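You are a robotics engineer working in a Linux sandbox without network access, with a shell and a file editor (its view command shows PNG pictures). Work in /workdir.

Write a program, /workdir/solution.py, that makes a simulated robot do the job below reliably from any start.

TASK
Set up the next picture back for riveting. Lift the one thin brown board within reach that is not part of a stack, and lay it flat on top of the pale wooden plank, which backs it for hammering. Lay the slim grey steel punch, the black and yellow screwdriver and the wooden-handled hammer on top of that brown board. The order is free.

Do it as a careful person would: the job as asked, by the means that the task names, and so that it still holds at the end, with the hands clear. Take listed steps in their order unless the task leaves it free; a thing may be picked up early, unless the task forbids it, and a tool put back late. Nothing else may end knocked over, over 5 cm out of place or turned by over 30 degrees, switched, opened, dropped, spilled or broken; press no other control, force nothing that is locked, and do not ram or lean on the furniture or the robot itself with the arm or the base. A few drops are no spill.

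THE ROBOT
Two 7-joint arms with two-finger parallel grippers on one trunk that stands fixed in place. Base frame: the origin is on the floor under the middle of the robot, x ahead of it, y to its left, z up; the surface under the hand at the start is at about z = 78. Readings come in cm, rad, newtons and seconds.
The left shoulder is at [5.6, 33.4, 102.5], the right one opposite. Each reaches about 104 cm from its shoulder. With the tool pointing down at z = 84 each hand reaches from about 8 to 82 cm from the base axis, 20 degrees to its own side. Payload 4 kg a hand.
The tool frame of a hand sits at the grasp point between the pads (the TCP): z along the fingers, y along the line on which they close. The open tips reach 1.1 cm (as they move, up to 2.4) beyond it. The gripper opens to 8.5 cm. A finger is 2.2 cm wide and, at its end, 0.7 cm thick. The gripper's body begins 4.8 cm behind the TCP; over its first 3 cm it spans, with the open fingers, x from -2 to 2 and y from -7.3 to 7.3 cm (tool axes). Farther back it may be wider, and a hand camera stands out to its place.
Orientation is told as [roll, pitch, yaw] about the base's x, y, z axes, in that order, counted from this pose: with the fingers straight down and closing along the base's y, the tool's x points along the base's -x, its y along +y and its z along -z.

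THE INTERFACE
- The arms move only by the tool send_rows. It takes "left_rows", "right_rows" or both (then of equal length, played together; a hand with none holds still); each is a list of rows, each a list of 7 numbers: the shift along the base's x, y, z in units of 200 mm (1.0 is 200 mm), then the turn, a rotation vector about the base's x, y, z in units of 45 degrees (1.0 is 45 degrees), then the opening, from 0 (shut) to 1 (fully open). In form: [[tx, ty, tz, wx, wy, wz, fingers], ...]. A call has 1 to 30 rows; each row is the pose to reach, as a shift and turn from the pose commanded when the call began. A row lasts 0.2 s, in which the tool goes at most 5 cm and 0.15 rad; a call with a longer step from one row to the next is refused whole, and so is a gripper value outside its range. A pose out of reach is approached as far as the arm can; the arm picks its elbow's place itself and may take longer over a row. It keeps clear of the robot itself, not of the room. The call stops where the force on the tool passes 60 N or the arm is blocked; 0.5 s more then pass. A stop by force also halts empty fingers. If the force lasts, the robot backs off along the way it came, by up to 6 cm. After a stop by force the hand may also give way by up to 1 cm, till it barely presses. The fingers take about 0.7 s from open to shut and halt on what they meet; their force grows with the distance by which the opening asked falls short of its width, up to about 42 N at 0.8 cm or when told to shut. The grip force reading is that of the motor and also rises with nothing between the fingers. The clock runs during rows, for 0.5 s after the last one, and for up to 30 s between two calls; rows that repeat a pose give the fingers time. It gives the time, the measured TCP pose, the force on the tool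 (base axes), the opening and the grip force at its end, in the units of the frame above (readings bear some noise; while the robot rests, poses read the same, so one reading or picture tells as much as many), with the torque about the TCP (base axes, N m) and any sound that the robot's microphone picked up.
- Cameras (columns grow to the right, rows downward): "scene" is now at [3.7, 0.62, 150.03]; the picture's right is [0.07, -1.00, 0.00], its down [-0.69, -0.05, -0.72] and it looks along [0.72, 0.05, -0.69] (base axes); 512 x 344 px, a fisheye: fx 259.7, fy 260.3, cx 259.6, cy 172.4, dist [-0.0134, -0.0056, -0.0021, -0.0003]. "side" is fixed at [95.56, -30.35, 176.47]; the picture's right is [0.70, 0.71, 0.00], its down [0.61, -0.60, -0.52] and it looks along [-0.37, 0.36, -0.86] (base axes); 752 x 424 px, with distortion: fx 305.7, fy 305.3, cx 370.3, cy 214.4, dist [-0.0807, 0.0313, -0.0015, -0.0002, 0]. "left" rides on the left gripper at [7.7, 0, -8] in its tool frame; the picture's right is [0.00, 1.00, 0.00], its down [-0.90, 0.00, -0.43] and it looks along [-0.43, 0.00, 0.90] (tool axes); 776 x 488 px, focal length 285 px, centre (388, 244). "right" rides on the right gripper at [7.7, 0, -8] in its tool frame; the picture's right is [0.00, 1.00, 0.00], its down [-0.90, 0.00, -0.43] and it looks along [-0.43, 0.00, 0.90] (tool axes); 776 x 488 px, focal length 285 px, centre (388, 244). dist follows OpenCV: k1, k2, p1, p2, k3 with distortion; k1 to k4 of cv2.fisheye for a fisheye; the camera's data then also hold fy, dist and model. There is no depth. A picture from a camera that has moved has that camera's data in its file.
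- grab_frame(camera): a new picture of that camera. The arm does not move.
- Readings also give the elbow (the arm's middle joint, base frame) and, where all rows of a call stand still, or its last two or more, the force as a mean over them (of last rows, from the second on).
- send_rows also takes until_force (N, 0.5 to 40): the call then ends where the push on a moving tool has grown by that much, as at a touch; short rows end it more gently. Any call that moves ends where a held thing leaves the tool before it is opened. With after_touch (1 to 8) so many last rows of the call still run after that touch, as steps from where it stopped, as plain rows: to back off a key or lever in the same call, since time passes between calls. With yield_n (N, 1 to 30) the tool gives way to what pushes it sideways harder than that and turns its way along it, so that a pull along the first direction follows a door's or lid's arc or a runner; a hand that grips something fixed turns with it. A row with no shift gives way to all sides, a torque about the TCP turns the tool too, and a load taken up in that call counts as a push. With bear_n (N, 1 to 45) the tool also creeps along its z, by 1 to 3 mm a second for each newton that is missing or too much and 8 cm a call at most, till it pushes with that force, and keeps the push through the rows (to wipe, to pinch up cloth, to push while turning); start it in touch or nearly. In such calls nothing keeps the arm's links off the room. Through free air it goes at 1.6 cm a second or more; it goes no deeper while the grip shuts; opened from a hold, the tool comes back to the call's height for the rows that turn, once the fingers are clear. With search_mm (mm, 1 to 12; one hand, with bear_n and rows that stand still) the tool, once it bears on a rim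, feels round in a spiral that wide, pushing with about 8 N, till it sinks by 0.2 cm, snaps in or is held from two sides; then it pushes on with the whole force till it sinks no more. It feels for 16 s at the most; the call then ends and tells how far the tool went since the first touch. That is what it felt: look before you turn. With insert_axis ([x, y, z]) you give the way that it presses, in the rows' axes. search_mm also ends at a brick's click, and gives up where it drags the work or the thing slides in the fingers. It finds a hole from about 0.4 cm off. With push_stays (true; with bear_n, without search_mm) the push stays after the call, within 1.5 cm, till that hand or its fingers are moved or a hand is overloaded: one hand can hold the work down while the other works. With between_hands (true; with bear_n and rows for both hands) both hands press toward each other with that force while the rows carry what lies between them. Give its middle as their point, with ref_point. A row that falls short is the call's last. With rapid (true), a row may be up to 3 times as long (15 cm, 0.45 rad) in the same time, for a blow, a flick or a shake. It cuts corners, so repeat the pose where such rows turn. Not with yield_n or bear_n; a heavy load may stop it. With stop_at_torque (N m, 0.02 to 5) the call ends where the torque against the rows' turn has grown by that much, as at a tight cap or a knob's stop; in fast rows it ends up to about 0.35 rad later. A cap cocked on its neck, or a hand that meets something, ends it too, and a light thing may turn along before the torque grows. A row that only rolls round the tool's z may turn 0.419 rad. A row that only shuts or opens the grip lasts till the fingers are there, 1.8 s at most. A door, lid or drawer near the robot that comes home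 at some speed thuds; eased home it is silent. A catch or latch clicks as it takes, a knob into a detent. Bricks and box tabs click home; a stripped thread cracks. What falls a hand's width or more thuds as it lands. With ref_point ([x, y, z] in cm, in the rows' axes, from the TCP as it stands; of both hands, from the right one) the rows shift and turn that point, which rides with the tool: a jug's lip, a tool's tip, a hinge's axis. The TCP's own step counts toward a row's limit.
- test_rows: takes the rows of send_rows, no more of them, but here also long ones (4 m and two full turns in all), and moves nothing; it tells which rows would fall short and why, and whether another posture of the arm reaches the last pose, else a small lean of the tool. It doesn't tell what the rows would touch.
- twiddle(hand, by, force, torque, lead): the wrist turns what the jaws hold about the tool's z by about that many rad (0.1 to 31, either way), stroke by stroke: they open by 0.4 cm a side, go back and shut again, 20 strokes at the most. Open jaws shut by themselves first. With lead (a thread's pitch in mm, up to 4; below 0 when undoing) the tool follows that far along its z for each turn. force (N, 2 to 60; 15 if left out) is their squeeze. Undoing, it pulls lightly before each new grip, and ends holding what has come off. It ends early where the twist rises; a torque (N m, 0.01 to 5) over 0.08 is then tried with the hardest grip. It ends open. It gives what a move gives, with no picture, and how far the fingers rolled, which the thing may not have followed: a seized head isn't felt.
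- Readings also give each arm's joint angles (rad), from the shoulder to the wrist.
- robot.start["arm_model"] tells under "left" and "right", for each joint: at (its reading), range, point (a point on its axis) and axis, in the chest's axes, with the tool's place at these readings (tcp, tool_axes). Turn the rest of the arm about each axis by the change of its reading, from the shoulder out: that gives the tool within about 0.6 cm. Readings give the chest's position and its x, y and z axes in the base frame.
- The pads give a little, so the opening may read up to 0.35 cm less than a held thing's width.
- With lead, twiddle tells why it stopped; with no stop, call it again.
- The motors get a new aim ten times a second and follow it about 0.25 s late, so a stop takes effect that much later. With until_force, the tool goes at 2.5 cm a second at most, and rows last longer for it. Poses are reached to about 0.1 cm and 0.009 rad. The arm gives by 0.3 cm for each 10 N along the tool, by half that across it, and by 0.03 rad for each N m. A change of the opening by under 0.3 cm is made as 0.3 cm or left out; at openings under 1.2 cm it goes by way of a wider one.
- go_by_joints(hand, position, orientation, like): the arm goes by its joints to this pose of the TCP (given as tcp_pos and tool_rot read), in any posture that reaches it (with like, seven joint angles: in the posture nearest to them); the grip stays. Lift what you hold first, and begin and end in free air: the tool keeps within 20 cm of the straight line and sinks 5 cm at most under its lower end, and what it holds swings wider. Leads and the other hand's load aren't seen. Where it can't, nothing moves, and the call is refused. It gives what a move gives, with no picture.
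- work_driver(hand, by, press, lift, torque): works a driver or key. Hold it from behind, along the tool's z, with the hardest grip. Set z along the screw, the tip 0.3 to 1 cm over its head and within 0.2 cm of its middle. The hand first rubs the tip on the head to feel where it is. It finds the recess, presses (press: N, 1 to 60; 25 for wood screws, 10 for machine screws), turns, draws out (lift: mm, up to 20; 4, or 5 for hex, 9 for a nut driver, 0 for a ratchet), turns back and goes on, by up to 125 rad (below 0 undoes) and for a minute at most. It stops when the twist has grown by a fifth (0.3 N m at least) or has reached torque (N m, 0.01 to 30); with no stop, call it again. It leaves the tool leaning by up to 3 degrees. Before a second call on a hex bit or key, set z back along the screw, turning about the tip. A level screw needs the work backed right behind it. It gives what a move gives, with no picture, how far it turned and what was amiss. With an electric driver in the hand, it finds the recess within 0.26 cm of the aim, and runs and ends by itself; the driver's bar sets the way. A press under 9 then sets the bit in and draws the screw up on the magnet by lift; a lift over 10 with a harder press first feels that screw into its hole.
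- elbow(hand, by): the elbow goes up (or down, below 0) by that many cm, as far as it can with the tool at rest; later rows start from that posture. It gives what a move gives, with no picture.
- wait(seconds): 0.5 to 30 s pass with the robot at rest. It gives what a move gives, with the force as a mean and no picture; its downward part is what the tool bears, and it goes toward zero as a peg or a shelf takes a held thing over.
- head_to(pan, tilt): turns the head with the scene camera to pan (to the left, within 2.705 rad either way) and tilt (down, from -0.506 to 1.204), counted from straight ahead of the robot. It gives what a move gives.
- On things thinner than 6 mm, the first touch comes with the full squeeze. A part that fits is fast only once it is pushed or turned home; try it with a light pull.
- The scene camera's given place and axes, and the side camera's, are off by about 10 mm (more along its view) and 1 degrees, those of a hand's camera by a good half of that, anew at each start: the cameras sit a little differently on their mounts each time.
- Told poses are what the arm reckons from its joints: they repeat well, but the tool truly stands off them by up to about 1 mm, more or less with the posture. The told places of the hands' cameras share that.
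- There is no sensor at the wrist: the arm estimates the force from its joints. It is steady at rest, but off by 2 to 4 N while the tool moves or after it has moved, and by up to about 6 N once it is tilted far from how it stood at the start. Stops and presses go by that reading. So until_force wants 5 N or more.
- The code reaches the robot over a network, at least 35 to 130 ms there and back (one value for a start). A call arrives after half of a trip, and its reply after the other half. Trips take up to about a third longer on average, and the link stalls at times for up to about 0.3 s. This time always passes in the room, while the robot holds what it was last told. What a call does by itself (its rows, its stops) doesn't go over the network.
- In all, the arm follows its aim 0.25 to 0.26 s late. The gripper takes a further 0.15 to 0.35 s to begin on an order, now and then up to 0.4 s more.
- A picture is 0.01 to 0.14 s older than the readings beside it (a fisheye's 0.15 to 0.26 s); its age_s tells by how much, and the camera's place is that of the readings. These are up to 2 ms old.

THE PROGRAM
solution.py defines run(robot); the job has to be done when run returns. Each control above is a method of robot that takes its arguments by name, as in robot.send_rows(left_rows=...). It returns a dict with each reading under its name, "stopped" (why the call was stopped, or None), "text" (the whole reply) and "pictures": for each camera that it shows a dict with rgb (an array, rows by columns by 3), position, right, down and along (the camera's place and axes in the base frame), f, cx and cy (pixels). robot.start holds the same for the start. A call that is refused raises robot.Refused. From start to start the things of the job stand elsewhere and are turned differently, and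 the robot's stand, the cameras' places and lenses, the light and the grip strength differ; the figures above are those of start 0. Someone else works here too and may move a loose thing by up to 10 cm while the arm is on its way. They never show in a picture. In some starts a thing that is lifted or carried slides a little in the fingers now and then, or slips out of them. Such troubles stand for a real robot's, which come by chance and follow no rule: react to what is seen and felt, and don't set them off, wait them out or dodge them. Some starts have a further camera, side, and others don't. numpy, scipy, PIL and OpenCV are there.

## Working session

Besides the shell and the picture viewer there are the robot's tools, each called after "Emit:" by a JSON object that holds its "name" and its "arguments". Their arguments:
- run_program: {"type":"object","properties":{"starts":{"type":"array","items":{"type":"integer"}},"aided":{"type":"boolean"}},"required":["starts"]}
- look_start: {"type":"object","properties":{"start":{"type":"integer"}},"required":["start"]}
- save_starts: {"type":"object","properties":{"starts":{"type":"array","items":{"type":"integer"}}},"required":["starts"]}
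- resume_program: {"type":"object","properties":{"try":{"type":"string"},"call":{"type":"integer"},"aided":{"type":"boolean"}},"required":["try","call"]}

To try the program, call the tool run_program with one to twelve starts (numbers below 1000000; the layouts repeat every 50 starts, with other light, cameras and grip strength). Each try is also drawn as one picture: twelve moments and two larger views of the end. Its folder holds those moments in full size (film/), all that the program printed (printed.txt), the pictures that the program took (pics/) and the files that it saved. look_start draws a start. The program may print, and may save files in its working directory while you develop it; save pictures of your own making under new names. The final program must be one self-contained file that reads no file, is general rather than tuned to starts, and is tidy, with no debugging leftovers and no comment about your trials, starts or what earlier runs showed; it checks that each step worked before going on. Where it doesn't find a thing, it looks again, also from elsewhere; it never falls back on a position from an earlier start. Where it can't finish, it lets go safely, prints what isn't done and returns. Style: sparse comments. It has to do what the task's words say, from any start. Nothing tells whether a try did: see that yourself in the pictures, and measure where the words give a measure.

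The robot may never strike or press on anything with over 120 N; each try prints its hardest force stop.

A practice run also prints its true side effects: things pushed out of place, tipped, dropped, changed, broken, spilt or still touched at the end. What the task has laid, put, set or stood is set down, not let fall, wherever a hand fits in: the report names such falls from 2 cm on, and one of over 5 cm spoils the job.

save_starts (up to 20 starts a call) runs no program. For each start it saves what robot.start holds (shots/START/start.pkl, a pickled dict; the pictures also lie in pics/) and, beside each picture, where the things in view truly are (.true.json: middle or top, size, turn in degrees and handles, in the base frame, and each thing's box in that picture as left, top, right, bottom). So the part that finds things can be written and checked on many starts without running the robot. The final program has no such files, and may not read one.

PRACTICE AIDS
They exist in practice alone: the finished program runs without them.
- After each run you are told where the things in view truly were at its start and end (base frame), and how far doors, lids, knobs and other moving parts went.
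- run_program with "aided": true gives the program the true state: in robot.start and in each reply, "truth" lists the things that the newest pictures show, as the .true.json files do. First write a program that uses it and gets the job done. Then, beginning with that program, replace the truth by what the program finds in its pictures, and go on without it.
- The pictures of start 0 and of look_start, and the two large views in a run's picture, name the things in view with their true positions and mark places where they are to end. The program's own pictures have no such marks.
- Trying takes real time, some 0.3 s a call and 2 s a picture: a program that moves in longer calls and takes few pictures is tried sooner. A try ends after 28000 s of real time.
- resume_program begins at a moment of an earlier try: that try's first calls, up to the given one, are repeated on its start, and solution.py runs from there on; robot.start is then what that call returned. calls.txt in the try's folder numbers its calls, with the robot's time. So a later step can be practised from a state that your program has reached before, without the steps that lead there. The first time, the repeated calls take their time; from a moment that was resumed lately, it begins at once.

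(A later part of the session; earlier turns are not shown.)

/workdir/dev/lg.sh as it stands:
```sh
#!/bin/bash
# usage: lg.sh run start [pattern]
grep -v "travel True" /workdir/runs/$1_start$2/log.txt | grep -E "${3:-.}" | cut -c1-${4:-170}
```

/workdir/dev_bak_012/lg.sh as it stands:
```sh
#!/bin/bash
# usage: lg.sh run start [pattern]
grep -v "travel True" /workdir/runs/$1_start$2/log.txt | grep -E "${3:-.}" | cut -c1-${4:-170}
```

Emit:
{"name": "run_program", "arguments": {"starts": [24,22,13,25,26,27,28,29,30,31]}}

```text
start 24: the program ran to its end; ended at 2177 s after 1432 calls; force stops 0; side effects: punched board was pushed out of place; picture: runs/018_start24/film.png
truly, at the start (base frame, cm): work board middle [67.0, 23.0, 87.4], turned -90.0 degrees; scrap plank middle [35.0, 37.6, 78.6], turned -65.0 degrees; nail punch middle [46.1, -18.9, 78.5], turned -97.0 degrees; screwdriver middle [86.3, -21.2, 78.9], turned 141.0 degrees; hammer middle [76.3, -0.1, 79.2], turned -88.0 degrees; hand cleaner tub middle [67.0, 23.0, 82.5], turned -90.0 degrees; picture hanger middle [66.3, 0.7, 78.1], turned -150.0 degrees; ink pad middle [59.0, 59.0, 78.8], turned -90.0 degrees
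truly, at the end (base frame, cm): work board middle [34.8, 37.6, 79.3], turned -70.0 degrees; scrap plank middle [35.0, 37.6, 78.6], turned -65.0 degrees; nail punch middle [46.1, -18.9, 78.5], turned -97.0 degrees; screwdriver middle [40.3, 39.3, 80.3], turned -69.0 degrees; hammer middle [30.7, 35.4, 80.7], turned -70.0 degrees; lid middle [67.0, 23.0, 86.8], turned -90.0 degrees; paint brush middle [34.0, 80.0, 78.8], turned -82.0 degrees; hand cleaner tub middle [67.0, 23.0, 82.5], turned -90.0 degrees; ink pad middle [59.0, 59.0, 78.8], turned -90.0 degrees
truly, parts that move: picture hanger ring turns from 0 (shut) to 100 (open) degrees: -2.9 at the start, -2.9 to 29.6 on the way, -2.9 at the end; picture hanger ring turns from 0 (shut) to 100 (open) degrees: 26.7 at the start, 26.6 to 26.7 on the way, 26.6 at the end; picture hanger ring turns from 0 (shut) to 100 (open) degrees: -6.9 at the start, -6.9 to -6.6 on the way, -6.6 at the end; picture hanger ring turns from 0 (shut) to 100 (open) degrees: 29.5 at the start, 29.5 to 29.6 on the way, 29.6 at the end; picture hanger ring turns from 0 (shut) to 100 (open) degrees: 5.9 at the start, 5.9 to 5.9 on the way, 5.9 at the end; picture hanger ring turns from 0 (shut) to 100 (open) degrees: -2.9 at the start, -2.9 to -2.9 on the way, -2.9 at the end; picture hanger ring turns from 0 (shut) to 100 (open) degrees: 26.6 at the start, 26.6 to 26.6 on the way, 26.6 at the end; picture hanger ring turns from 0 (shut) to 100 (open) degrees: 18.8 at the start, 18.8 to 18.8 on the way, 18.8 at the end
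Trying again: the hammer did not come along.
Trying again: the punch is not plain to see where it seemed to be.
Trying again: the punch is not plain to see where it seemed to be.
Trying again: the punch is not plain to see where it seemed to be.
Trying again: the punch is not plain to see where it seemed to be.
Trying again: the punch is not plain to see where it seemed to be.
Trying again: the punch is not plain to see where it seemed to be.
Trying again: the punch is not plain to see where it seemed to be.
Trying again: the punch is not plain to see where it seemed to be.
Leaving it for now: the punch could not be moved.
Trying again: the punch is not plain to see where it seemed to be.
Trying again: the punch is not plain to see where it seemed to be.
Trying again: the punch is not plain to see where it seemed to be.
Trying again: the punch is not plain to see where it seemed to be.
Trying again: the punch is not plain to see where it seemed to be.
Trying again: the punch is not plain to see where it seemed to be.
Trying again: the punch is not plain to see where it seemed to be.
Trying again: the punch is not plain to see where it seemed to be.
Leaving it for now: the punch could not be moved.
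Trying again: the punch is not plain to see where it seemed to be.
Trying again: the punch is not plain to see where it seemed to be.
Trying again: the punch is not plain to see where it seemed to be.
Trying again: the punch is not plain to see where it seemed to be.
Trying again: the punch is not plain to see where it seemed to be.
Trying again: the punch is not plain to see where it seemed to be.
Trying again: the hand was stopped on its way.
Trying again: the punch is not plain to see where it seemed to be.
Leaving it for now: the punch could not be moved.
Not done: punch.

start 22: the program ran to its end; ended at 338 s after 229 calls; force stops 0; side effects: none; picture: runs/018_start22/film.png
truly, at the start (base frame, cm): work board middle [67.0, 23.0, 87.4], turned -90.0 degrees; scrap plank middle [38.5, 25.5, 78.6], turned -44.0 degrees; nail punch middle [54.2, -43.7, 78.5], turned 52.0 degrees; screwdriver middle [78.0, -18.9, 78.9], turned 175.0 degrees; hammer middle [91.9, -9.3, 79.2], turned -8.0 degrees; picture hanger ring middle [67.1, -0.7, 78.1], turned to -2.9 degrees (shut 0.0, open 100.0); picture hanger middle [66.3, 0.7, 78.1], turned -150.0 degrees; paint brush middle [34.0, 80.0, 78.8], turned -82.0 degrees; ink pad middle [59.0, 59.0, 78.8], turned -90.0 degrees; wooden caddy middle [83.0, -42.3, 81.2], turned -66.0 degrees
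truly, at the end (base frame, cm): work board middle [38.4, 25.5, 79.3], turned -70.0 degrees; scrap plank middle [38.5, 25.5, 78.6], turned -44.0 degrees; nail punch middle [40.1, 25.9, 80.0], turned 110.0 degrees; screwdriver middle [44.5, 25.5, 80.3], turned -71.0 degrees; hammer middle [33.3, 25.6, 80.7], turned 108.0 degrees; hand cleaner tub middle [67.0, 23.0, 82.5], turned -90.0 degrees; paint brush middle [34.0, 80.0, 78.8], turned -82.0 degrees
truly, parts that move: picture hanger ring turns from 0 (shut) to 100 (open) degrees: -2.9 at the start, -2.9 to -2.9 on the way, -2.9 at the end; picture hanger ring turns from 0 (shut) to 100 (open) degrees: 26.7 at the start, 26.7 to 26.7 on the way, 26.7 at the end; picture hanger ring turns from 0 (shut) to 100 (open) degrees: -6.9 at the start, -6.9 to -6.9 on the way, -6.9 at the end; picture hanger ring turns from 0 (shut) to 100 (open) degrees: 29.5 at the start, 29.5 to 29.5 on the way, 29.5 at the end; picture hanger ring turns from 0 (shut) to 100 (open) degrees: 5.9 at the start, 5.9 to 5.9 on the way, 5.9 at the end; picture hanger ring turns from 0 (shut) to 100 (open) degrees: -2.9 at the start, -2.9 to -2.9 on the way, -2.9 at the end; picture hanger ring turns from 0 (shut) to 100 (open) degrees: 26.6 at the start, 26.6 to 26.6 on the way, 26.6 at the end; picture hanger ring turns from 0 (shut) to 100 (open) degrees: 18.8 at the start, 18.8 to 18.8 on the way, 18.8 at the end
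Trying again: the screwdriver is no longer between the fingers.
Trying again: the screwdriver is not plain to see where it seemed to be.
Trying again: the screwdriver is not plain to see where it seemed to be.
Trying again: the screwdriver is not plain to see where it seemed to be.
Trying again: the screwdriver is not plain to see where it seemed to be.
Trying again: the screwdriver is not plain to see where it seemed to be.
The board and the three tools are in place.

start 13: the program ran to its end; ended at 369 s after 245 calls; force stops 0; side effects: none; picture: runs/018_start13/film.png
truly, at the start (base frame, cm): work board middle [72.0, 23.0, 87.4], turned -90.0 degrees; scrap plank middle [41.7, 29.7, 78.6], turned -69.0 degrees; nail punch middle [61.1, -10.7, 78.5], turned -25.0 degrees; screwdriver middle [57.1, -24.0, 78.9], turned 132.0 degrees; hammer middle [90.3, 0.8, 79.2], turned -15.0 degrees; paint brush middle [39.0, 80.0, 78.8], turned -82.0 degrees; picture hanger middle [71.3, 0.7, 78.1], turned -150.0 degrees; glue bottle middle [39.0, 96.0, 86.7], turned -80.0 degrees
truly, at the end (base frame, cm): work board middle [41.6, 29.7, 79.3], turned -69.0 degrees; scrap plank middle [41.7, 29.7, 78.6], turned -69.0 degrees; nail punch middle [44.5, 26.7, 80.0], turned 111.0 degrees; screwdriver middle [47.2, 32.1, 80.4], turned 110.0 degrees; hammer middle [37.2, 27.9, 80.7], turned 109.0 degrees; lid middle [72.0, 23.0, 86.8], turned -90.0 degrees; hand cleaner tub middle [72.0, 23.0, 82.5], turned -90.0 degrees; paint brush middle [39.0, 80.0, 78.8], turned -82.0 degrees
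truly, parts that move: picture hanger ring turns from 0 (shut) to 100 (open) degrees: -2.9 at the start, -2.9 to -2.9 on the way, -2.9 at the end; picture hanger ring turns from 0 (shut) to 100 (open) degrees: 26.7 at the start, 26.7 to 26.7 on the way, 26.7 at the end; picture hanger ring turns from 0 (shut) to 100 (open) degrees: -6.9 at the start, -6.9 to -6.9 on the way, -6.9 at the end; picture hanger ring turns from 0 (shut) to 100 (open) degrees: 29.5 at the start, 29.5 to 29.5 on the way, 29.5 at the end; picture hanger ring turns from 0 (shut) to 100 (open) degrees: 5.9 at the start, 5.9 to 5.9 on the way, 5.9 at the end; picture hanger ring turns from 0 (shut) to 100 (open) degrees: -2.9 at the start, -2.9 to -2.9 on the way, -2.9 at the end; picture hanger ring turns from 0 (shut) to 100 (open) degrees: 26.6 at the start, 26.6 to 26.6 on the way, 26.6 at the end; picture hanger ring turns from 0 (shut) to 100 (open) degrees: 10.4 at the start, 10.4 to 10.4 on the way, 10.4 at the end
Trying again: the punch is not plain to see where it seemed to be.
The board and the three tools are in place.

start 25: the program ran to its end; ended at 362 s after 204 calls; force stops 0; side effects: none; picture: runs/018_start25/film.png
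truly, at the start (base frame, cm): work board middle [72.0, 23.0, 87.4], turned -90.0 degrees; scrap plank middle [41.9, 22.6, 78.6], turned -94.0 degrees; nail punch middle [42.1, -23.2, 78.5], turned 49.0 degrees; screwdriver middle [102.6, -2.4, 78.9], turned 35.0 degrees; hammer middle [50.2, -0.9, 79.2], turned 171.0 degrees; hand cleaner tub middle [72.0, 23.0, 82.5], turned -90.0 degrees; picture hanger middle [71.3, 0.7, 78.1], turned -150.0 degrees
truly, at the end (base frame, cm): work board middle [41.9, 22.9, 79.3], turned -94.0 degrees; scrap plank middle [41.9, 22.6, 78.6], turned -94.0 degrees; nail punch middle [43.7, 22.5, 80.0], turned 86.0 degrees; screwdriver middle [48.1, 22.0, 80.3], turned 87.0 degrees; hammer middle [37.0, 23.0, 80.7], turned 86.0 degrees; paint brush middle [39.0, 80.0, 78.8], turned -82.0 degrees; hand cleaner tub middle [72.0, 23.0, 82.5], turned -90.0 degrees
truly, parts that move: picture hanger ring turns from 0 (shut) to 100 (open) degrees: -2.9 at the start, -2.9 to -2.9 on the way, -2.9 at the end; picture hanger ring turns from 0 (shut) to 100 (open) degrees: 26.7 at the start, 26.7 to 26.7 on the way, 26.7 at the end; picture hanger ring turns from 0 (shut) to 100 (open) degrees: 29.5 at the start, 29.5 to 29.5 on the way, 29.5 at the end; picture hanger ring turns from 0 (shut) to 100 (open) degrees: 5.9 at the start, 5.9 to 5.9 on the way, 5.9 at the end; picture hanger ring turns from 0 (shut) to 100 (open) degrees: -2.9 at the start, -2.9 to -2.9 on the way, -2.9 at the end; picture hanger ring turns from 0 (shut) to 100 (open) degrees: 26.6 at the start, 26.6 to 26.6 on the way, 26.6 at the end
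The board and the three tools are in place.

start 26: the program ran to its end; ended at 369 s after 222 calls; force stops 0; side effects: none; picture: runs/018_start26/film.png
truly, at the start (base frame, cm): work board middle [77.0, 23.0, 87.4], turned -90.0 degrees; scrap plank middle [47.4, 10.5, 78.6], turned -80.0 degrees; nail punch middle [41.8, -23.6, 78.5], turned -32.0 degrees; screwdriver middle [104.9, 0.0, 78.9], turned 0.0 degrees; hammer middle [68.1, -23.9, 79.2], turned -134.0 degrees; hand cleaner tub middle [77.0, 23.0, 82.5], turned -90.0 degrees
truly, at the end (base frame, cm): work board middle [47.1, 10.5, 79.3], turned -79.0 degrees; scrap plank middle [47.4, 10.5, 78.6], turned -80.0 degrees; nail punch middle [48.9, 11.0, 80.0], turned 101.0 degrees; screwdriver middle [53.1, 11.5, 80.4], turned 100.0 degrees; hammer middle [42.2, 9.6, 80.7], turned 100.0 degrees; lid middle [77.0, 23.0, 86.8], turned -90.0 degrees; paint brush middle [44.0, 80.0, 78.8], turned -82.0 degrees; hand cleaner tub middle [77.0, 23.0, 82.5], turned -90.0 degrees
truly, parts that move: picture hanger ring turns from 0 (shut) to 100 (open) degrees: -2.9 at the start, -2.9 to 26.7 on the way, 18.8 at the end; picture hanger ring turns from 0 (shut) to 100 (open) degrees: -2.9 at the start, -2.9 to -2.9 on the way, -2.9 at the end; picture hanger ring turns from 0 (shut) to 100 (open) degrees: 26.7 at the start, 26.7 to 26.7 on the way, 26.7 at the end; picture hanger ring turns from 0 (shut) to 100 (open) degrees: 5.9 at the start, 5.9 to 5.9 on the way, 5.9 at the end; picture hanger ring turns from 0 (shut) to 100 (open) degrees: 29.5 at the start, 29.5 to 29.5 on the way, 29.5 at the end; picture hanger ring turns from 0 (shut) to 100 (open) degrees: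 -6.9 at the start, -6.9 to -6.9 on the way, -6.9 at the end; picture hanger ring turns from 0 (shut) to 100 (open) degrees: 18.8 at the start, 18.8 to 18.8 on the way, 18.8 at the end
Trying again: the hand did not get to the screwdriver.
Trying again: the screwdriver left the fingers.
The board and the three tools are in place.

start 27: the program ran to its end; ended at 336 s after 218 calls; force stops 0; side effects: none; picture: runs/018_start27/film.png
truly, at the start (base frame, cm): work board middle [67.0, 23.0, 87.4], turned -90.0 degrees; scrap plank middle [40.0, 15.9, 78.6], turned -95.0 degrees; nail punch middle [36.9, -18.1, 78.5], turned -85.0 degrees; screwdriver middle [67.1, -6.5, 78.9], turned -11.0 degrees; hammer middle [58.5, -36.3, 79.2], turned -103.0 degrees; picture hanger ring middle [67.1, -0.7, 78.1], turned to -2.9 degrees (shut 0.0, open 100.0); picture hanger middle [66.3, 0.7, 78.1], turned -150.0 degrees; hand cleaner tub middle [67.0, 23.0, 82.5], turned -90.0 degrees
truly, at the end (base frame, cm): work board middle [40.0, 15.9, 79.3], turned -88.0 degrees; scrap plank middle [40.0, 15.9, 78.6], turned -95.0 degrees; nail punch middle [41.8, 16.1, 80.0], turned 91.0 degrees; screwdriver middle [45.9, 16.2, 80.4], turned 92.0 degrees; hammer middle [35.1, 16.0, 80.7], turned 91.0 degrees; paint brush middle [34.0, 80.0, 78.8], turned -82.0 degrees; hand cleaner tub middle [67.0, 23.0, 82.5], turned -90.0 degrees; picture hanger middle [66.3, 0.7, 78.1], turned -150.0 degrees; glue bottle middle [34.0, 96.0, 86.7], turned -80.0 degrees
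truly, parts that move: picture hanger ring turns from 0 (shut) to 100 (open) degrees: -2.9 at the start, -2.9 to -2.9 on the way, -2.9 at the end; picture hanger ring turns from 0 (shut) to 100 (open) degrees: 26.7 at the start, 26.7 to 26.7 on the way, 26.7 at the end; picture hanger ring turns from 0 (shut) to 100 (open) degrees: -6.9 at the start, -6.9 to -6.9 on the way, -6.9 at the end; picture hanger ring turns from 0 (shut) to 100 (open) degrees: 29.5 at the start, 29.5 to 29.5 on the way, 29.5 at the end; picture hanger ring turns from 0 (shut) to 100 (open) degrees: 5.9 at the start, 5.9 to 5.9 on the way, 5.9 at the end; picture hanger ring turns from 0 (shut) to 100 (open) degrees: -2.9 at the start, -2.9 to -2.9 on the way, -2.9 at the end
Trying again: the hammer is no longer between the fingers.
The board and the three tools are in place.

start 28: the program ran to its end; ended at 279 s after 181 calls; force stops 0; side effects: none; picture: runs/018_start28/film.png
truly, at the start (base frame, cm): work board middle [72.0, 23.0, 87.4], turned -90.0 degrees; scrap plank middle [43.0, 31.5, 78.6], turned 175.0 degrees; nail punch middle [39.8, 0.0, 78.5], turned 160.0 degrees; screwdriver middle [61.9, -34.4, 78.9], turned -47.0 degrees; hammer middle [62.9, -12.4, 79.2], turned -160.0 degrees; hand cleaner tub middle [72.0, 23.0, 82.5], turned -90.0 degrees; picture hanger middle [71.3, 0.7, 78.1], turned -150.0 degrees; ink pad middle [64.0, 59.0, 78.8], turned -90.0 degrees
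truly, at the end (base frame, cm): work board middle [42.9, 31.6, 79.3], turned -82.0 degrees; scrap plank middle [43.0, 31.5, 78.6], turned 175.0 degrees; nail punch middle [44.7, 31.9, 80.0], turned 98.0 degrees; screwdriver middle [49.1, 32.8, 80.3], turned 98.0 degrees; hammer middle [38.3, 30.9, 80.7], turned -83.0 degrees; lid middle [72.0, 23.0, 86.8], turned -90.0 degrees; hand cleaner tub middle [72.0, 23.0, 82.5], turned -90.0 degrees; paint brush middle [39.0, 80.0, 78.8], turned -82.0 degrees
truly, parts that move: picture hanger ring turns from 0 (shut) to 100 (open) degrees: -2.9 at the start, -2.9 to -2.9 on the way, -2.9 at the end; picture hanger ring turns from 0 (shut) to 100 (open) degrees: 26.7 at the start, 26.7 to 26.7 on the way, 26.7 at the end; picture hanger ring turns from 0 (shut) to 100 (open) degrees: -6.9 at the start, -6.9 to -6.9 on the way, -6.9 at the end; picture hanger ring turns from 0 (shut) to 100 (open) degrees: 29.5 at the start, 29.5 to 29.5 on the way, 29.5 at the end; picture hanger ring turns from 0 (shut) to 100 (open) degrees: 5.9 at the start, 5.9 to 5.9 on the way, 5.9 at the end; picture hanger ring turns from 0 (shut) to 100 (open) degrees: -2.9 at the start, -2.9 to -2.9 on the way, -2.9 at the end; picture hanger ring turns from 0 (shut) to 100 (open) degrees: 26.6 at the start, 26.6 to 26.6 on the way, 26.6 at the end
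The board and the three tools are in place.

start 29: the program ran to its end; ended at 368 s after 212 calls; force stops 0; side effects: none; picture: runs/018_start29/film.png
truly, at the start (base frame, cm): work board middle [67.0, 23.0, 87.4], turned -90.0 degrees; scrap plank middle [38.1, 21.5, 78.6], turned -90.0 degrees; nail punch middle [44.4, -19.8, 78.5], turned -112.0 degrees; screwdriver middle [80.8, -14.5, 78.9], turned -70.0 degrees; hammer middle [63.4, -22.8, 79.2], turned -99.0 degrees; picture hanger middle [66.3, 0.7, 78.1], turned -150.0 degrees; hand cleaner tub middle [67.0, 23.0, 82.5], turned -90.0 degrees; ink pad middle [59.0, 59.0, 78.8], turned -90.0 degrees
truly, at the end (base frame, cm): work board middle [38.2, 21.6, 79.3], turned -89.0 degrees; scrap plank middle [38.1, 21.5, 78.6], turned -90.0 degrees; nail punch middle [40.1, 21.5, 80.0], turned 91.0 degrees; screwdriver middle [44.6, 21.6, 80.3], turned 91.0 degrees; hammer middle [33.4, 20.3, 80.7], turned 91.0 degrees; paint brush middle [34.0, 80.0, 78.8], turned -82.0 degrees; glue bottle middle [34.0, 96.0, 86.7], turned -80.0 degrees
truly, parts that move: picture hanger ring turns from 0 (shut) to 100 (open) degrees: -2.9 at the start, -2.9 to -2.9 on the way, -2.9 at the end; picture hanger ring turns from 0 (shut) to 100 (open) degrees: 26.7 at the start, 26.7 to 26.7 on the way, 26.7 at the end; picture hanger ring turns from 0 (shut) to 100 (open) degrees: -6.9 at the start, -6.9 to -6.9 on the way, -6.9 at the end; picture hanger ring turns from 0 (shut) to 100 (open) degrees: 29.5 at the start, 29.5 to 29.5 on the way, 29.5 at the end; picture hanger ring turns from 0 (shut) to 100 (open) degrees: 5.9 at the start, 5.9 to 5.9 on the way, 5.9 at the end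; picture hanger ring turns from 0 (shut) to 100 (open) degrees: -2.9 at the start, -2.9 to -2.9 on the way, -2.9 at the end; picture hanger ring turns from 0 (shut) to 100 (open) degrees: 26.6 at the start, 26.6 to 26.6 on the way, 26.6 at the end; picture hanger ring turns from 0 (shut) to 100 (open) degrees: 18.8 at the start, 18.8 to 18.8 on the way, 18.8 at the end
The board and the three tools are in place.

start 30: the program ran to its end; ended at 300 s after 201 calls; force stops 0; side effects: none; picture: runs/018_start30/film.png
truly, at the start (base frame, cm): work board middle [77.0, 18.0, 87.4], turned -90.0 degrees; scrap plank middle [51.6, 27.6, 78.6], turned -32.0 degrees; nail punch middle [64.6, -23.3, 78.5], turned 13.0 degrees; screwdriver middle [96.6, -0.1, 78.9], turned 29.0 degrees; hammer middle [65.3, -4.2, 79.2], turned 98.0 degrees
truly, at the end (base frame, cm): work board middle [49.5, 29.1, 79.3], turned -71.0 degrees; scrap plank middle [51.6, 27.6, 78.6], turned -32.0 degrees; nail punch middle [51.6, 28.6, 80.0], turned 109.0 degrees; screwdriver middle [53.8, 34.7, 80.4], turned 110.0 degrees; hammer middle [44.2, 29.7, 80.7], turned 109.0 degrees; lid middle [77.0, 18.0, 86.8], turned -90.0 degrees; hand cleaner tub middle [77.0, 18.0, 82.5], turned -90.0 degrees; paint brush middle [44.0, 75.0, 78.8], turned -82.0 degrees; ink pad middle [69.0, 54.0, 78.8], turned -90.0 degrees
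truly, parts that move: picture hanger ring turns from 0 (shut) to 100 (open) degrees: -2.9 at the start, -2.9 to -2.9 on the way, -2.9 at the end; picture hanger ring turns from 0 (shut) to 100 (open) degrees: -2.9 at the start, -2.9 to -2.9 on the way, -2.9 at the end; picture hanger ring turns from 0 (shut) to 100 (open) degrees: 26.7 at the start, 26.7 to 26.7 on the way, 26.7 at the end; picture hanger ring turns from 0 (shut) to 100 (open) degrees: 5.9 at the start, 5.9 to 5.9 on the way, 5.9 at the end; picture hanger ring turns from 0 (shut) to 100 (open) degrees: 29.5 at the start, 29.5 to 29.5 on the way, 29.5 at the end
The board and the three tools are in place.

start 31: the program ran to its end; ended at 348 s after 230 calls; force stops 0; side effects: none; picture: runs/018_start31/film.png
truly, at the start (base frame, cm): work board middle [77.0, 18.0, 87.4], turned -90.0 degrees; scrap plank middle [48.8, 29.8, 78.6], turned 21.0 degrees; nail punch middle [48.6, -32.7, 78.5], turned -24.0 degrees; screwdriver middle [87.6, -17.5, 78.9], turned 113.0 degrees; hammer middle [67.3, -26.9, 79.2], turned -172.0 degrees; paint brush middle [44.0, 75.0, 78.8], turned -82.0 degrees; glue bottle middle [44.0, 91.0, 86.7], turned -80.0 degrees; rubber stamp middle [65.0, 80.0, 81.9], turned -90.0 degrees; ink pad middle [69.0, 54.0, 78.8], turned -90.0 degrees; sanding block middle [44.0, 105.0, 79.5], turned -70.0 degrees
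truly, at the end (base frame, cm): work board middle [48.7, 30.0, 79.3], turned -69.0 degrees; scrap plank middle [48.8, 29.8, 78.6], turned 21.0 degrees; nail punch middle [52.5, 24.8, 80.0], turned -69.0 degrees; screwdriver middle [56.8, 24.3, 80.3], turned -70.0 degrees; hammer middle [45.0, 26.3, 80.7], turned -69.0 degrees; lid middle [77.0, 18.0, 86.8], turned -90.0 degrees; hand cleaner tub middle [77.0, 18.0, 82.5], turned -90.0 degrees; paint brush middle [44.0, 75.0, 78.8], turned -82.0 degrees; ink pad middle [69.0, 54.0, 78.8], turned -90.0 degrees
truly, parts that move: picture hanger ring turns from 0 (shut) to 100 (open) degrees: -2.9 at the start, -2.9 to 29.5 on the way, 29.5 at the end; picture hanger ring turns from 0 (shut) to 100 (open) degrees: -2.9 at the start, -2.9 to -2.9 on the way, -2.9 at the end; picture hanger ring turns from 0 (shut) to 100 (open) degrees: 29.5 at the start, 29.5 to 29.5 on the way, 29.5 at the end; picture hanger ring turns from 0 (shut) to 100 (open) degrees: 26.7 at the start, 26.7 to 26.7 on the way, 26.7 at the end; picture hanger ring turns from 0 (shut) to 100 (open) degrees: 5.9 at the start, 5.9 to 5.9 on the way, 5.9 at the end
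Trying again: the screwdriver left the fingers.
Trying again: the hammer is no longer between the fingers.
The board and the three tools are in place.
```

```bash
cd /workdir/dev; ./sm.sh 018 | cut -c1-900; ./lg.sh 018 24 "punch|travel|>>>>|  at " 200 | head -90
```

```text
13: h.63/.51 s.8/.55 p.61/.47 cost0.16/0.16 s.81/.49 low.75 h.79/.39 low.55 p.47/.47 <where it seemed to be.> z94.77 p.64/.53 p.64/.39 low.5 h.82/.62 s.77/.48 p.65/.55
22: h.82/.51 s.84/.54 p.66/.52 cost2.13/2.13 s.86/.58 low.09 <r between the fingers.> z85.18 s.64/.55 <where it seemed to be.> z98.92 s.67/.54 <where it seemed to be.> z98.92 s.51/.5 <where it seemed to be.> z96.5 s.51/.5 <where it seemed to be.> z98.92 s.48/.47 <where it seemed to be.> z96.5 s.65/.48 low.7 h.81/.32 low.67 p.81/.42 low.65 h.76/.58 s.79/.62 p.75/.42
24: h.57/.44 s.85/.55 p.55/.38 h.47/.41 p.52/.41 cost0.63/0.63 h.71/.26 p.5/.44 s.85/.47 low.61 h.76/.37 low.49 <er did not come along.> z82.77 h.78/.48 h.76/.51 low.47 DOWN0.51 p.5/.47 <where it seemed to be.> z94.77 p.47/.32 <where it seemed to be.> z93.23 p.52/.28 <where it seemed to be.> z94.77 p.48/.4 p.45/.29 <where it seemed to be.> z93.23 p.47/.47 p.53/.52 <where it seemed to be.> z91.06 p.46/.36 <where it seemed to be.> z91.06 p.48/.34 <where it seemed to be.> z91.06 p.49/.41 p.6/.29 p.2/.2 <where it seemed to be.> z98.7 <ch could not be moved.> h.88/.62 s.87/.53 p.38/.37 p.43/.41 p.49/.42 <where it seemed to be.> z98.7 p.4/.36 p.51/.35 p.54/.53 <where it seemed to be.> z94.77 p.4/.25 <where it seemed to be.> z93.23 p.4/.37 p.45/.41 <where it seemed to be.> z94.73 p.53/.36 p.42/.35 <where it seemed to be.> z94.73 p.5/.44 p.36/.35 <where it seemed to be.> z93.23 p.56/.36 p.27/.18
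25: h.68/.42 s.76/.54 p.75/.64 cost0.66/7.84 h.76/.49 low.46 s.82/.48 low.6 DOWN0.19 h.81/.52 low.52 p.82/.14 low.72 h.83/.69 s.79/.51 p.71/.42
26: h.81/.52 s.81/.61 p.73/.5 cost0.16/1.65 s.85/.51 <et to the screwdriver.> z85.54 s.77/.51 low.6 DOWN0.72 <iver left the fingers.> z82.57 s.74/.56 s.74/.5 low.61 h.83/.46 low.53 DOWN0.16 p.78/.35 low.69 h.82/.69 s.71/.54 p.71/.47
27: h.81/.51 s.65/.51 p.81/.5 s.54/.52 cost1.58/1.88 s.66/.58 s.81/.59 low.77 h.81/.49 low.08 <r between the fingers.> z84.93 h.66/.57 h.81/.56 low.51 p.84/.33 low.72 h.83/.67 s.78/.6 p.78/.28
28: h.74/.52 s.79/.52 p.83/.58 cost1.66/3.93 s.78/.51 low.71 h.8/.42 low.49 p.85/.37 low.76 h.89/.53 s.84/.55 p.87/.38
29: h.81/.43 s.76/.62 p.83/.58 cost0.72/4.86 h.79/.37 low.52 s.83/.44 low.76 h.72/.35 low.52 p.85/.26 low.69 h.83/.69 s.78/.47 p.81/.47
30: h.78/.39 s.62/.53 p.68/.51 s.49/.48 cost2.36/3.75 off2 s.84/.53 s.77/.43 low.79 h.83/.49 low.52 TR(T -0.0) p.8/.34 low.71 h.82/.7 s.77/.51 p.78/.34
31: h.79/.31 s.72/.55 p.81/.43 cost1.16/1.16 s.87/.69 low.62 <iver left the fingers.> z82. s.87/.55 s.87/.54 low.61 h.79/.48 low.15 <r between the fingers.> z85.17 h.81/.49 h.81/.43 low.51 p.83/.36 low.68 h.81/.56 s.76/.55 p.74/.4
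  29 sightings punch [(0.55, [80.6, 25.1, 78.0], 110), (0.38, [45.0, -19.8, 78.0], 262), (0.3, [44.9, -18.8, 78.0], 96)]
  33 sightings punch [(0.52, [62.1, 21.3, 78.0], 276), (0.41, [22.5, 23.7, 78.0], 112), (0.35, [62.3, 26.7, 78.0], 165)]
  40 sightings punch [(0.5, [88.1, 21.4, 78.0], 140), (0.44, [80.5, 20.5, 78.0], 261), (0.42, [81.2, 23.8, 78.0], 80)]
>>>> Trying again: the hammer did not come along.
  51 sightings punch [(0.5, [87.7, 21.7, 78.0], 136), (0.47, [80.3, 20.9, 78.0], 262), (0.43, [80.6, 23.5, 78.0], 81)]
>>>> Trying again: the punch is not plain to see where it seemed to be.
  53 sightings punch [(0.47, [78.7, 25.3, 78.0], 138), (0.32, [68.9, 8.4, 78.0], 278), (0.29, [68.9, 11.0, 78.0], 90)]
>>>> Trying again: the punch is not plain to see where it seemed to be.
  56 sightings punch [(0.52, [80.5, 23.7, 78.0], 86), (0.28, [88.5, 20.8, 78.0], 174), (0.21, [89.4, 20.7, 78.0], 344)]
>>>> Trying again: the punch is not plain to see where it seemed to be.
  69 sightings punch [(0.48, [45.1, -21.8, 78.0], 270), (0.4, [86.7, 23.0, 78.0], 132), (0.38, [78.2, 25.2, 78.0], 158)]
  71 sightings punch [(0.45, [46.2, -18.1, 78.0], 261), (0.29, [57.3, -13.9, 78.0], 150), (0.18, [56.2, -12.7, 78.0], 194)]
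>>>> Trying again: the punch is not plain to see where it seemed to be.
  88 sightings punch [(0.47, [95.2, -60.3, 78.0], 69), (0.47, [45.1, -20.4, 78.0], 266), (0.41, [33.3, 24.6, 79.5], 306)]
  90 sightings punch [(0.53, [89.8, -76.4, 78.0], 292), (0.52, [80.2, -69.8, 78.0], 70), (0.5, [85.7, -68.8, 78.0], 156)]
>>>> Trying again: the punch is not plain to see where it seemed to be.
  92 sightings punch [(0.46, [80.2, -69.2, 78.0], 188), (0.36, [80.1, -87.6, 78.0], 76), (0.31, [79.6, -89.1, 78.0], 84)]
>>>> Trying again: the punch is not plain to see where it seemed to be.
  94 sightings punch [(0.48, [92.2, -69.5, 78.0], 330), (0.34, [98.1, -75.8, 78.0], 290), (0.15, [63.3, -62.8, 78.0], 194)]
>>>> Trying again: the punch is not plain to see where it seemed to be.
 107 sightings punch [(0.49, [45.1, -20.4, 78.0], 268), (0.41, [78.3, 25.3, 78.0], 154), (0.33, [80.2, 22.8, 78.0], 93)]
 110 sightings punch [(0.6, [79.6, -72.9, 78.0], 82), (0.29, [89.1, -83.4, 78.0], 81), (0.28, [79.5, -78.2, 78.0], 274)]
 111 sightings punch [(0.2, [84.2, -63.1, 78.0], 138), (0.2, [81.8, -86.8, 78.0], 24), (0.13, [89.8, -65.2, 78.0], 126)]
>>>> Trying again: the punch is not plain to see where it seemed to be.
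>>>> Leaving it for now: the punch could not be moved.
 118 sightings punch [(0.38, [31.5, 27.6, 79.5], 296), (0.37, [43.9, 51.3, 78.0], 95), (0.3, [25.3, 42.2, 79.5], 128)]
 135 sightings punch [(0.43, [80.3, 21.2, 78.0], 262), (0.41, [33.3, 24.5, 79.5], 306), (0.39, [45.0, -19.9, 78.0], 262)]
 138 sightings punch [(0.49, [80.4, 21.4, 78.0], 261), (0.42, [72.9, 27.7, 78.0], 300), (0.39, [87.7, 22.1, 78.0], 134)]
>>>> Trying again: the punch is not plain to see where it seemed to be.
 150 sightings punch [(0.4, [44.9, -18.3, 78.0], 96), (0.36, [78.4, 25.2, 78.0], 156), (0.35, [80.5, 23.8, 78.0], 86)]
 152 sightings punch [(0.51, [78.3, 25.1, 78.0], 156), (0.35, [87.6, 22.2, 78.0], 135), (0.2, [73.8, 31.7, 78.0], 201)]
 154 sightings punch [(0.54, [69.0, 8.5, 78.0], 278), (0.53, [80.1, 21.7, 78.0], 262), (0.52, [80.2, 24.2, 78.0], 84)]
>>>> Trying again: the punch is not plain to see where it seemed to be.
 156 sightings punch [(0.4, [86.6, 14.6, 78.0], 146), (0.25, [69.2, 8.7, 78.0], 278), (0.22, [69.1, 8.9, 78.0], 81)]
>>>> Trying again: the punch is not plain to see where it seemed to be.
 173 sightings punch [(0.4, [80.7, 23.9, 78.0], 81), (0.37, [45.1, -19.7, 78.0], 264), (0.36, [48.5, 36.6, 78.0], 276)]
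 176 sightings punch [(0.45, [29.3, 34.7, 79.5], 113), (0.41, [22.2, 13.9, 78.0], 265), (0.36, [32.2, 27.3, 79.5], 294)]
>>>> Trying again: the punch is not plain to see where it seemed to be.
 189 sightings punch [(0.53, [45.1, -19.6, 78.0], 264), (0.36, [80.5, 23.9, 78.0], 86), (0.34, [78.3, 25.3, 78.0], 156)]
 191 sightings punch [(0.42, [22.0, 50.2, 79.5], 250), (0.35, [31.8, 27.9, 79.5], 285), (0.16, [32.3, 27.0, 79.5], 294)]
>>>> Trying again: the punch is not plain to see where it seemed to be.
 209 sightings punch [(0.5, [45.1, -17.7, 78.0], 95), (0.44, [80.2, 21.4, 78.0], 262), (0.43, [80.5, 23.7, 78.0], 84)]
 212 sightings punch [(0.36, [45.2, -20.5, 78.0], 268), (0.35, [42.1, -37.7, 78.0], 219), (0.13, [48.1, -36.0, 78.0], 246)]
>>>> Trying again: the punch is not plain to see where it seemed to be.
 225 sightings punch [(0.56, [45.1, -20.7, 78.0], 268), (0.36, [78.2, 25.4, 78.0], 156), (0.35, [80.6, 24.1, 78.0], 84)]
 227 sightings punch [(0.27, [30.0, 45.4, 79.5], 32), (0.18, [22.9, 59.0, 78.0], 16), (0.1, [24.5, 44.4, 79.5], 309)]
>>>> Trying again: the punch is not plain to see where it seemed to be.
 244 sightings punch [(0.41, [80.3, 21.3, 78.0], 262), (0.37, [44.9, -20.1, 78.0], 264), (0.3, [48.6, 36.6, 78.0], 276)]
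 247 sightings punch [(0.55, [32.1, 27.6, 79.5], 283), (0.35, [21.8, 20.9, 78.0], 39), (0.28, [21.9, 21.9, 78.0], 51)]
 250 sightings punch [(0.36, [31.2, 46.8, 79.5], 234), (0.34, [20.8, 37.9, 78.0], 276), (0.34, [20.7, 37.8, 78.0], 276)]
>>>> Trying again: the punch is not plain to see where it seemed to be.
>>>> Leaving it for now: the punch could not be moved.
 256 sightings punch [(0.47, [43.8, 51.3, 78.0], 90), (0.4, [32.4, 27.3, 79.5], 120), (0.34, [32.9, 26.2, 79.5], 304)]
 269 sightings punch [(0.53, [45.0, -19.5, 78.0], 264), (0.41, [78.3, 25.2, 78.0], 154), (0.34, [80.6, 23.2, 78.0], 92)]
 272 sightings punch [(0.48, [31.9, 28.0, 79.5], 108), (0.33, [40.5, 17.9, 79.5], 228), (0.29, [22.7, 17.9, 78.0], 57)]
>>>> Trying again: the punch is not plain to see where it seemed to be.
 290 sightings punch [(0.42, [80.3, 21.3, 78.0], 262), (0.36, [48.5, 36.5, 78.0], 276), (0.36, [44.9, -20.3, 78.0], 264)]
 293 sightings punch [(0.47, [80.6, 21.1, 78.0], 260), (0.44, [89.8, 19.8, 78.0], 314), (0.32, [87.9, 21.7, 78.0], 138)]
>>>> Trying again: the punch is not plain to see where it seemed to be.
 307 sightings punch [(0.43, [86.9, 22.7, 78.0], 134), (0.42, [78.2, 25.3, 78.0], 154), (0.39, [44.9, -17.6, 78.0], 96)]
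 309 sightings punch [(0.45, [91.3, -79.9, 78.0], 176), (0.23, [98.6, -79.6, 78.0], 285), (0.21, [97.8, -77.6, 78.0], 118)]
>>>> Trying again: the punch is not plain to see where it seemed to be.
 326 sightings punch [(0.44, [80.2, 21.4, 78.0], 262), (0.4, [33.4, 24.5, 79.5], 309), (0.36, [44.9, -20.1, 78.0], 264)]
 329 sightings punch [(0.33, [59.0, 54.5, 78.0], 142), (0.25, [56.9, 37.4, 78.0], 170), (0.2, [56.9, 38.4, 78.0], 188)]
>>>> Trying again: the punch is not plain to see where it seemed to be.
 342 sightings punch [(0.48, [56.0, -54.8, 78.0], 172), (0.41, [45.0, -20.1, 78.0], 262), (0.41, [78.3, 25.2, 78.0], 154)]
 345 sightings punch [(0.42, [70.0, -43.2, 78.0], 276), (0.41, [44.5, -67.9, 78.0], 270), (0.41, [70.1, -52.1, 78.0], 86)]
>>>> Trying again: the punch is not plain to see where it seemed to be.
 362 sightings punch [(0.43, [80.3, 21.4, 78.0], 262), (0.34, [45.2, -20.5, 78.0], 268), (0.33, [23.2, 6.5, 78.0], 282)]
 364 sightings punch [(0.37, [70.1, -39.2, 78.0], 261), (0.27, [80.7, -31.9, 78.0], 104), (0.27, [80.8, -31.8, 78.0], 104)]
>>>> Trying again: the punch is not plain to see where it seemed to be.
 378 sightings punch [(0.48, [44.9, -18.0, 78.0], 96), (0.4, [78.2, 25.3, 78.0], 154), (0.35, [80.6, 24.0, 78.0], 84)]
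 378 travel False 6.1 5.0 [ 37.49 -69.9   93.23] [8.02 5.42 2.05] [-0.05 -0.   -0.4  -0.01  0.23 -0.08 -0.31] stopped in row 5 (right hand): the arm was blocked (forearm on something outside); the com
>>>> Trying again: the hand was stopped on its way.
 396 sightings punch [(0.47, [68.9, 8.4, 78.0], 279), (0.45, [44.9, -20.3, 78.0], 264), (0.41, [80.5, 23.9, 78.0], 84)]
 398 sightings punch [(0.4, [84.6, -54.0, 78.0], 207), (0.21, [70.2, -38.6, 78.0], 261)]
>>>> Trying again: the punch is not plain to see where it seemed to be.
>>>> Leaving it for now: the punch could not be moved.
 404 sightings punch [(0.36, [44.1, 48.9, 78.0], 276), (0.33, [24.0, 43.7, 79.5], 144), (0.31, [31.4, 27.6, 79.5], 296)]
>>>> Not done: punch.
```

View /workdir/runs/018_start24/film.png

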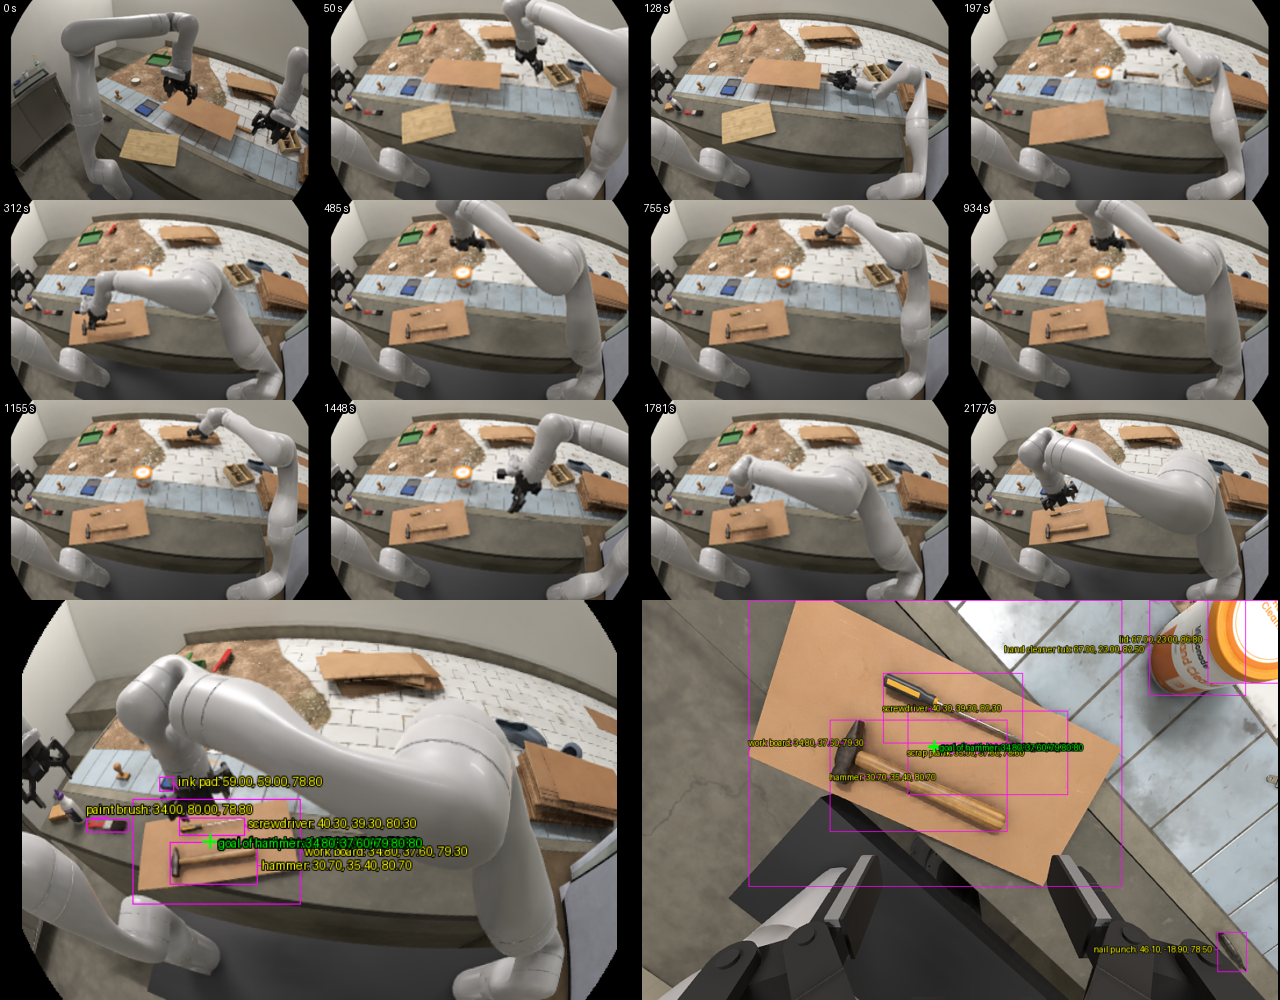

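```bash
cd /workdir/dev; cat seetest.py votes.py crops4.py; ls /workdir/runs/018_start24/pics | wc -l; ls /workdir/runs/018_start24/pics | head -5; du -sh /workdir/runs; df -h /workdir | tail -1
```

```text
# survey and close-look scores, true against best false
from common import *
import sys,stub,re
S=build('p0_head','p1_arm','p2_cam','p3a_stereo','p3b_slab','p3c_tool','p4_plan','p5_move','p6_job'); D=S.DEG
names=[a for a in sys.argv[1:] if a in S.TOOLS] or list(S.TOOLS)
def job(run):
    s=int(run.split('start')[1])%50; T=stub.things_of(S,truth(s))
    if run.startswith('009'):
        V=views(S,s); P=list(zip(V[::2],V[1::2]))
    else: V,P=runviews(S,run)
    j=S.Job.__new__(S.Job); j.arm=types.SimpleNamespace(shoulder=np.array([5.6,-33.4,102.5])); j.failures=[]; j.undone=['board']; j.mount=np.zeros(6)
    j.things={k:T[k] for k in ('plank','board')}
    f=f'/tmp/tops_{run}.npy'
    if not os.path.exists(f): np.save(f,S.Mapper().tops(P[:9]))
    j.tops=S.unexplained(np.load(f),j.things.values()); b=T['board']
    disc=S.Grid.around(b.at,6.5,1.0).points(b.at[2]-.5).reshape(-1,3); j.stand=disc[np.linalg.norm(disc-b.at,axis=1)<5.8]
    return j,T,P
def one(run):
    j,T,P=job(run); out=[]; R={}
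    for n in names:
        F=j.sightings(n,P[:9]); th=T[n]
        tr=[f for f in F if f[1].apart(th)<3]; fa=[f for f in F if np.linalg.norm(f[1].at-th.at)>5]; rv=[f for f in F if f[1].apart(th)>8 and np.linalg.norm(f[1].at-th.at)<=5]
        a=tr[0][0] if tr else 0; b=fa[0][0] if fa else 0; c=rv[0][0] if rv else 0
        out.append('%s %.2f/%.2f r%.2f%s'%(n[0],a,b,c,(' @%s'%fa[0][1].at[:2].round().astype(int) if fa and b>a-0.1 else ''))); R[n]=(a,b,c)
        if F and F[0][0]>S.TOOLS[n].sure: j.things[n]=F[0][1]
    return run[:3]+'/'+run[9:]+' '+' | '.join(out),R
if __name__=='__main__':
    from multiprocessing import Pool
    cv2.setNumThreads(1); A=[]
    with Pool(2) as p:
        for l,R in p.imap(one,[os.path.basename(r) for a in sys.argv[1:] if a[0].isdigit() for r in sorted(glob.glob(f'/workdir/runs/{a}*'))]):
            if 'q' not in sys.argv or '@' in l: print(l,flush=True)
            A.append(R)
    for n in names:
        a=np.array([r[n] for r in A]); print(n,'true',np.percentile(a[:,0],[0,10,50]),'false',np.percentile(a[:,1],[50,90,100]),'margin',np.percentile(a[:,0]-a[:,1:].max(1),[0,10,50]))
from seetest import *
import inspect
src=inspect.getsource(S.match_tool).replace("matches.append((score[i, j], Thing(name, np.r_[around[:2] + steps @ [i - nu, j - nv], around[2]], yaw)))","matches.append((score[i, j], Thing(name, np.r_[around[:2] + steps @ [i - nu, j - nv], around[2]], yaw),votes[:,i,j]))").replace('def match_tool','def mt')
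exec(src,S.__dict__)
def show(run,n,t=None,k=2):
    j,T,P=job(run); V=[v for p in P for v in p]; t=t or T[n]
    for v in sorted(V[:18:2],key=lambda v:-S.sight_of(t,v))[:k]+sorted(V[18::2],key=lambda v:-S.sight_of(t,v))[:k]:
        m=S.mt(n,v,t.at,0.8,t.yaw+np.arange(-6,6.1,1.5)*D,0.08 if n=='punch' else 0.12)[0]
        print(run[9:],n[0],'px%.0f %.2f'%(S.sight_of(t,v),m[0]),m[2])
if __name__=='__main__':
    show('012_start13','punch'); show('011_start24','punch'); show('012_start21','punch')
    show('012_start13','punch',S.Thing('punch',np.array([49.02,42.05,78]),276*D))
from votes import *
def crop(v,t,L=13,W=4,cell=0.08):
    u,w=np.meshgrid(np.arange(-L,L,cell),np.arange(-W,W,cell))
    pts=t.at+np.stack([u,w,np.full(u.shape,S.TOOLS[t.name].axis_height*1.2)],-1)@t.axes.T
    c,ok=v.sample(pts); c=c.copy(); c[~ok]//=2; return c
rows=[]
for a in sys.argv[1:]:
    run,n=a.split(':'); n={'s':'screwdriver','p':'punch','h':'hammer'}[n]
    j,T,P=job(run); P=P[:9]; F=j.sightings(n,P); V=[p[i%2] for i,p in enumerate(P)]
    for sc,t in [f for f in F if f[1].apart(T[n])<3 or n=='punch' and np.linalg.norm(f[1].at-T[n].at)<2][:1]+[f for f in F if np.linalg.norm(f[1].at-T[n].at)>5][:1]:
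        Q=sorted(V,key=lambda v:-S.sight_of(t,v))[:3]
        print(run,round(sc,2),t.at,round(t.yaw/D),'relief',S.relief(t,P))
        for v in Q[:2]:
            m=S.mt(n,v,t.at,0.8,t.yaw+np.arange(-6,6.1,1.5)*D,0.08 if n=='punch' else 0.12)[0]; print('   px%.1f %.2f'%(S.sight_of(t,v),m[0]),m[2])
        rows.append(np.hstack([crop(v,t) for v in Q]))
cv2.imwrite('/tmp/crops.png',np.vstack(rows)[...,::-1])
782
000_left.json
000_left.png
000_right.json
000_right.png
000_scene.json
1.8G	/workdir/runs
/dev/vda        252G  3.4G   78G   5% /
```

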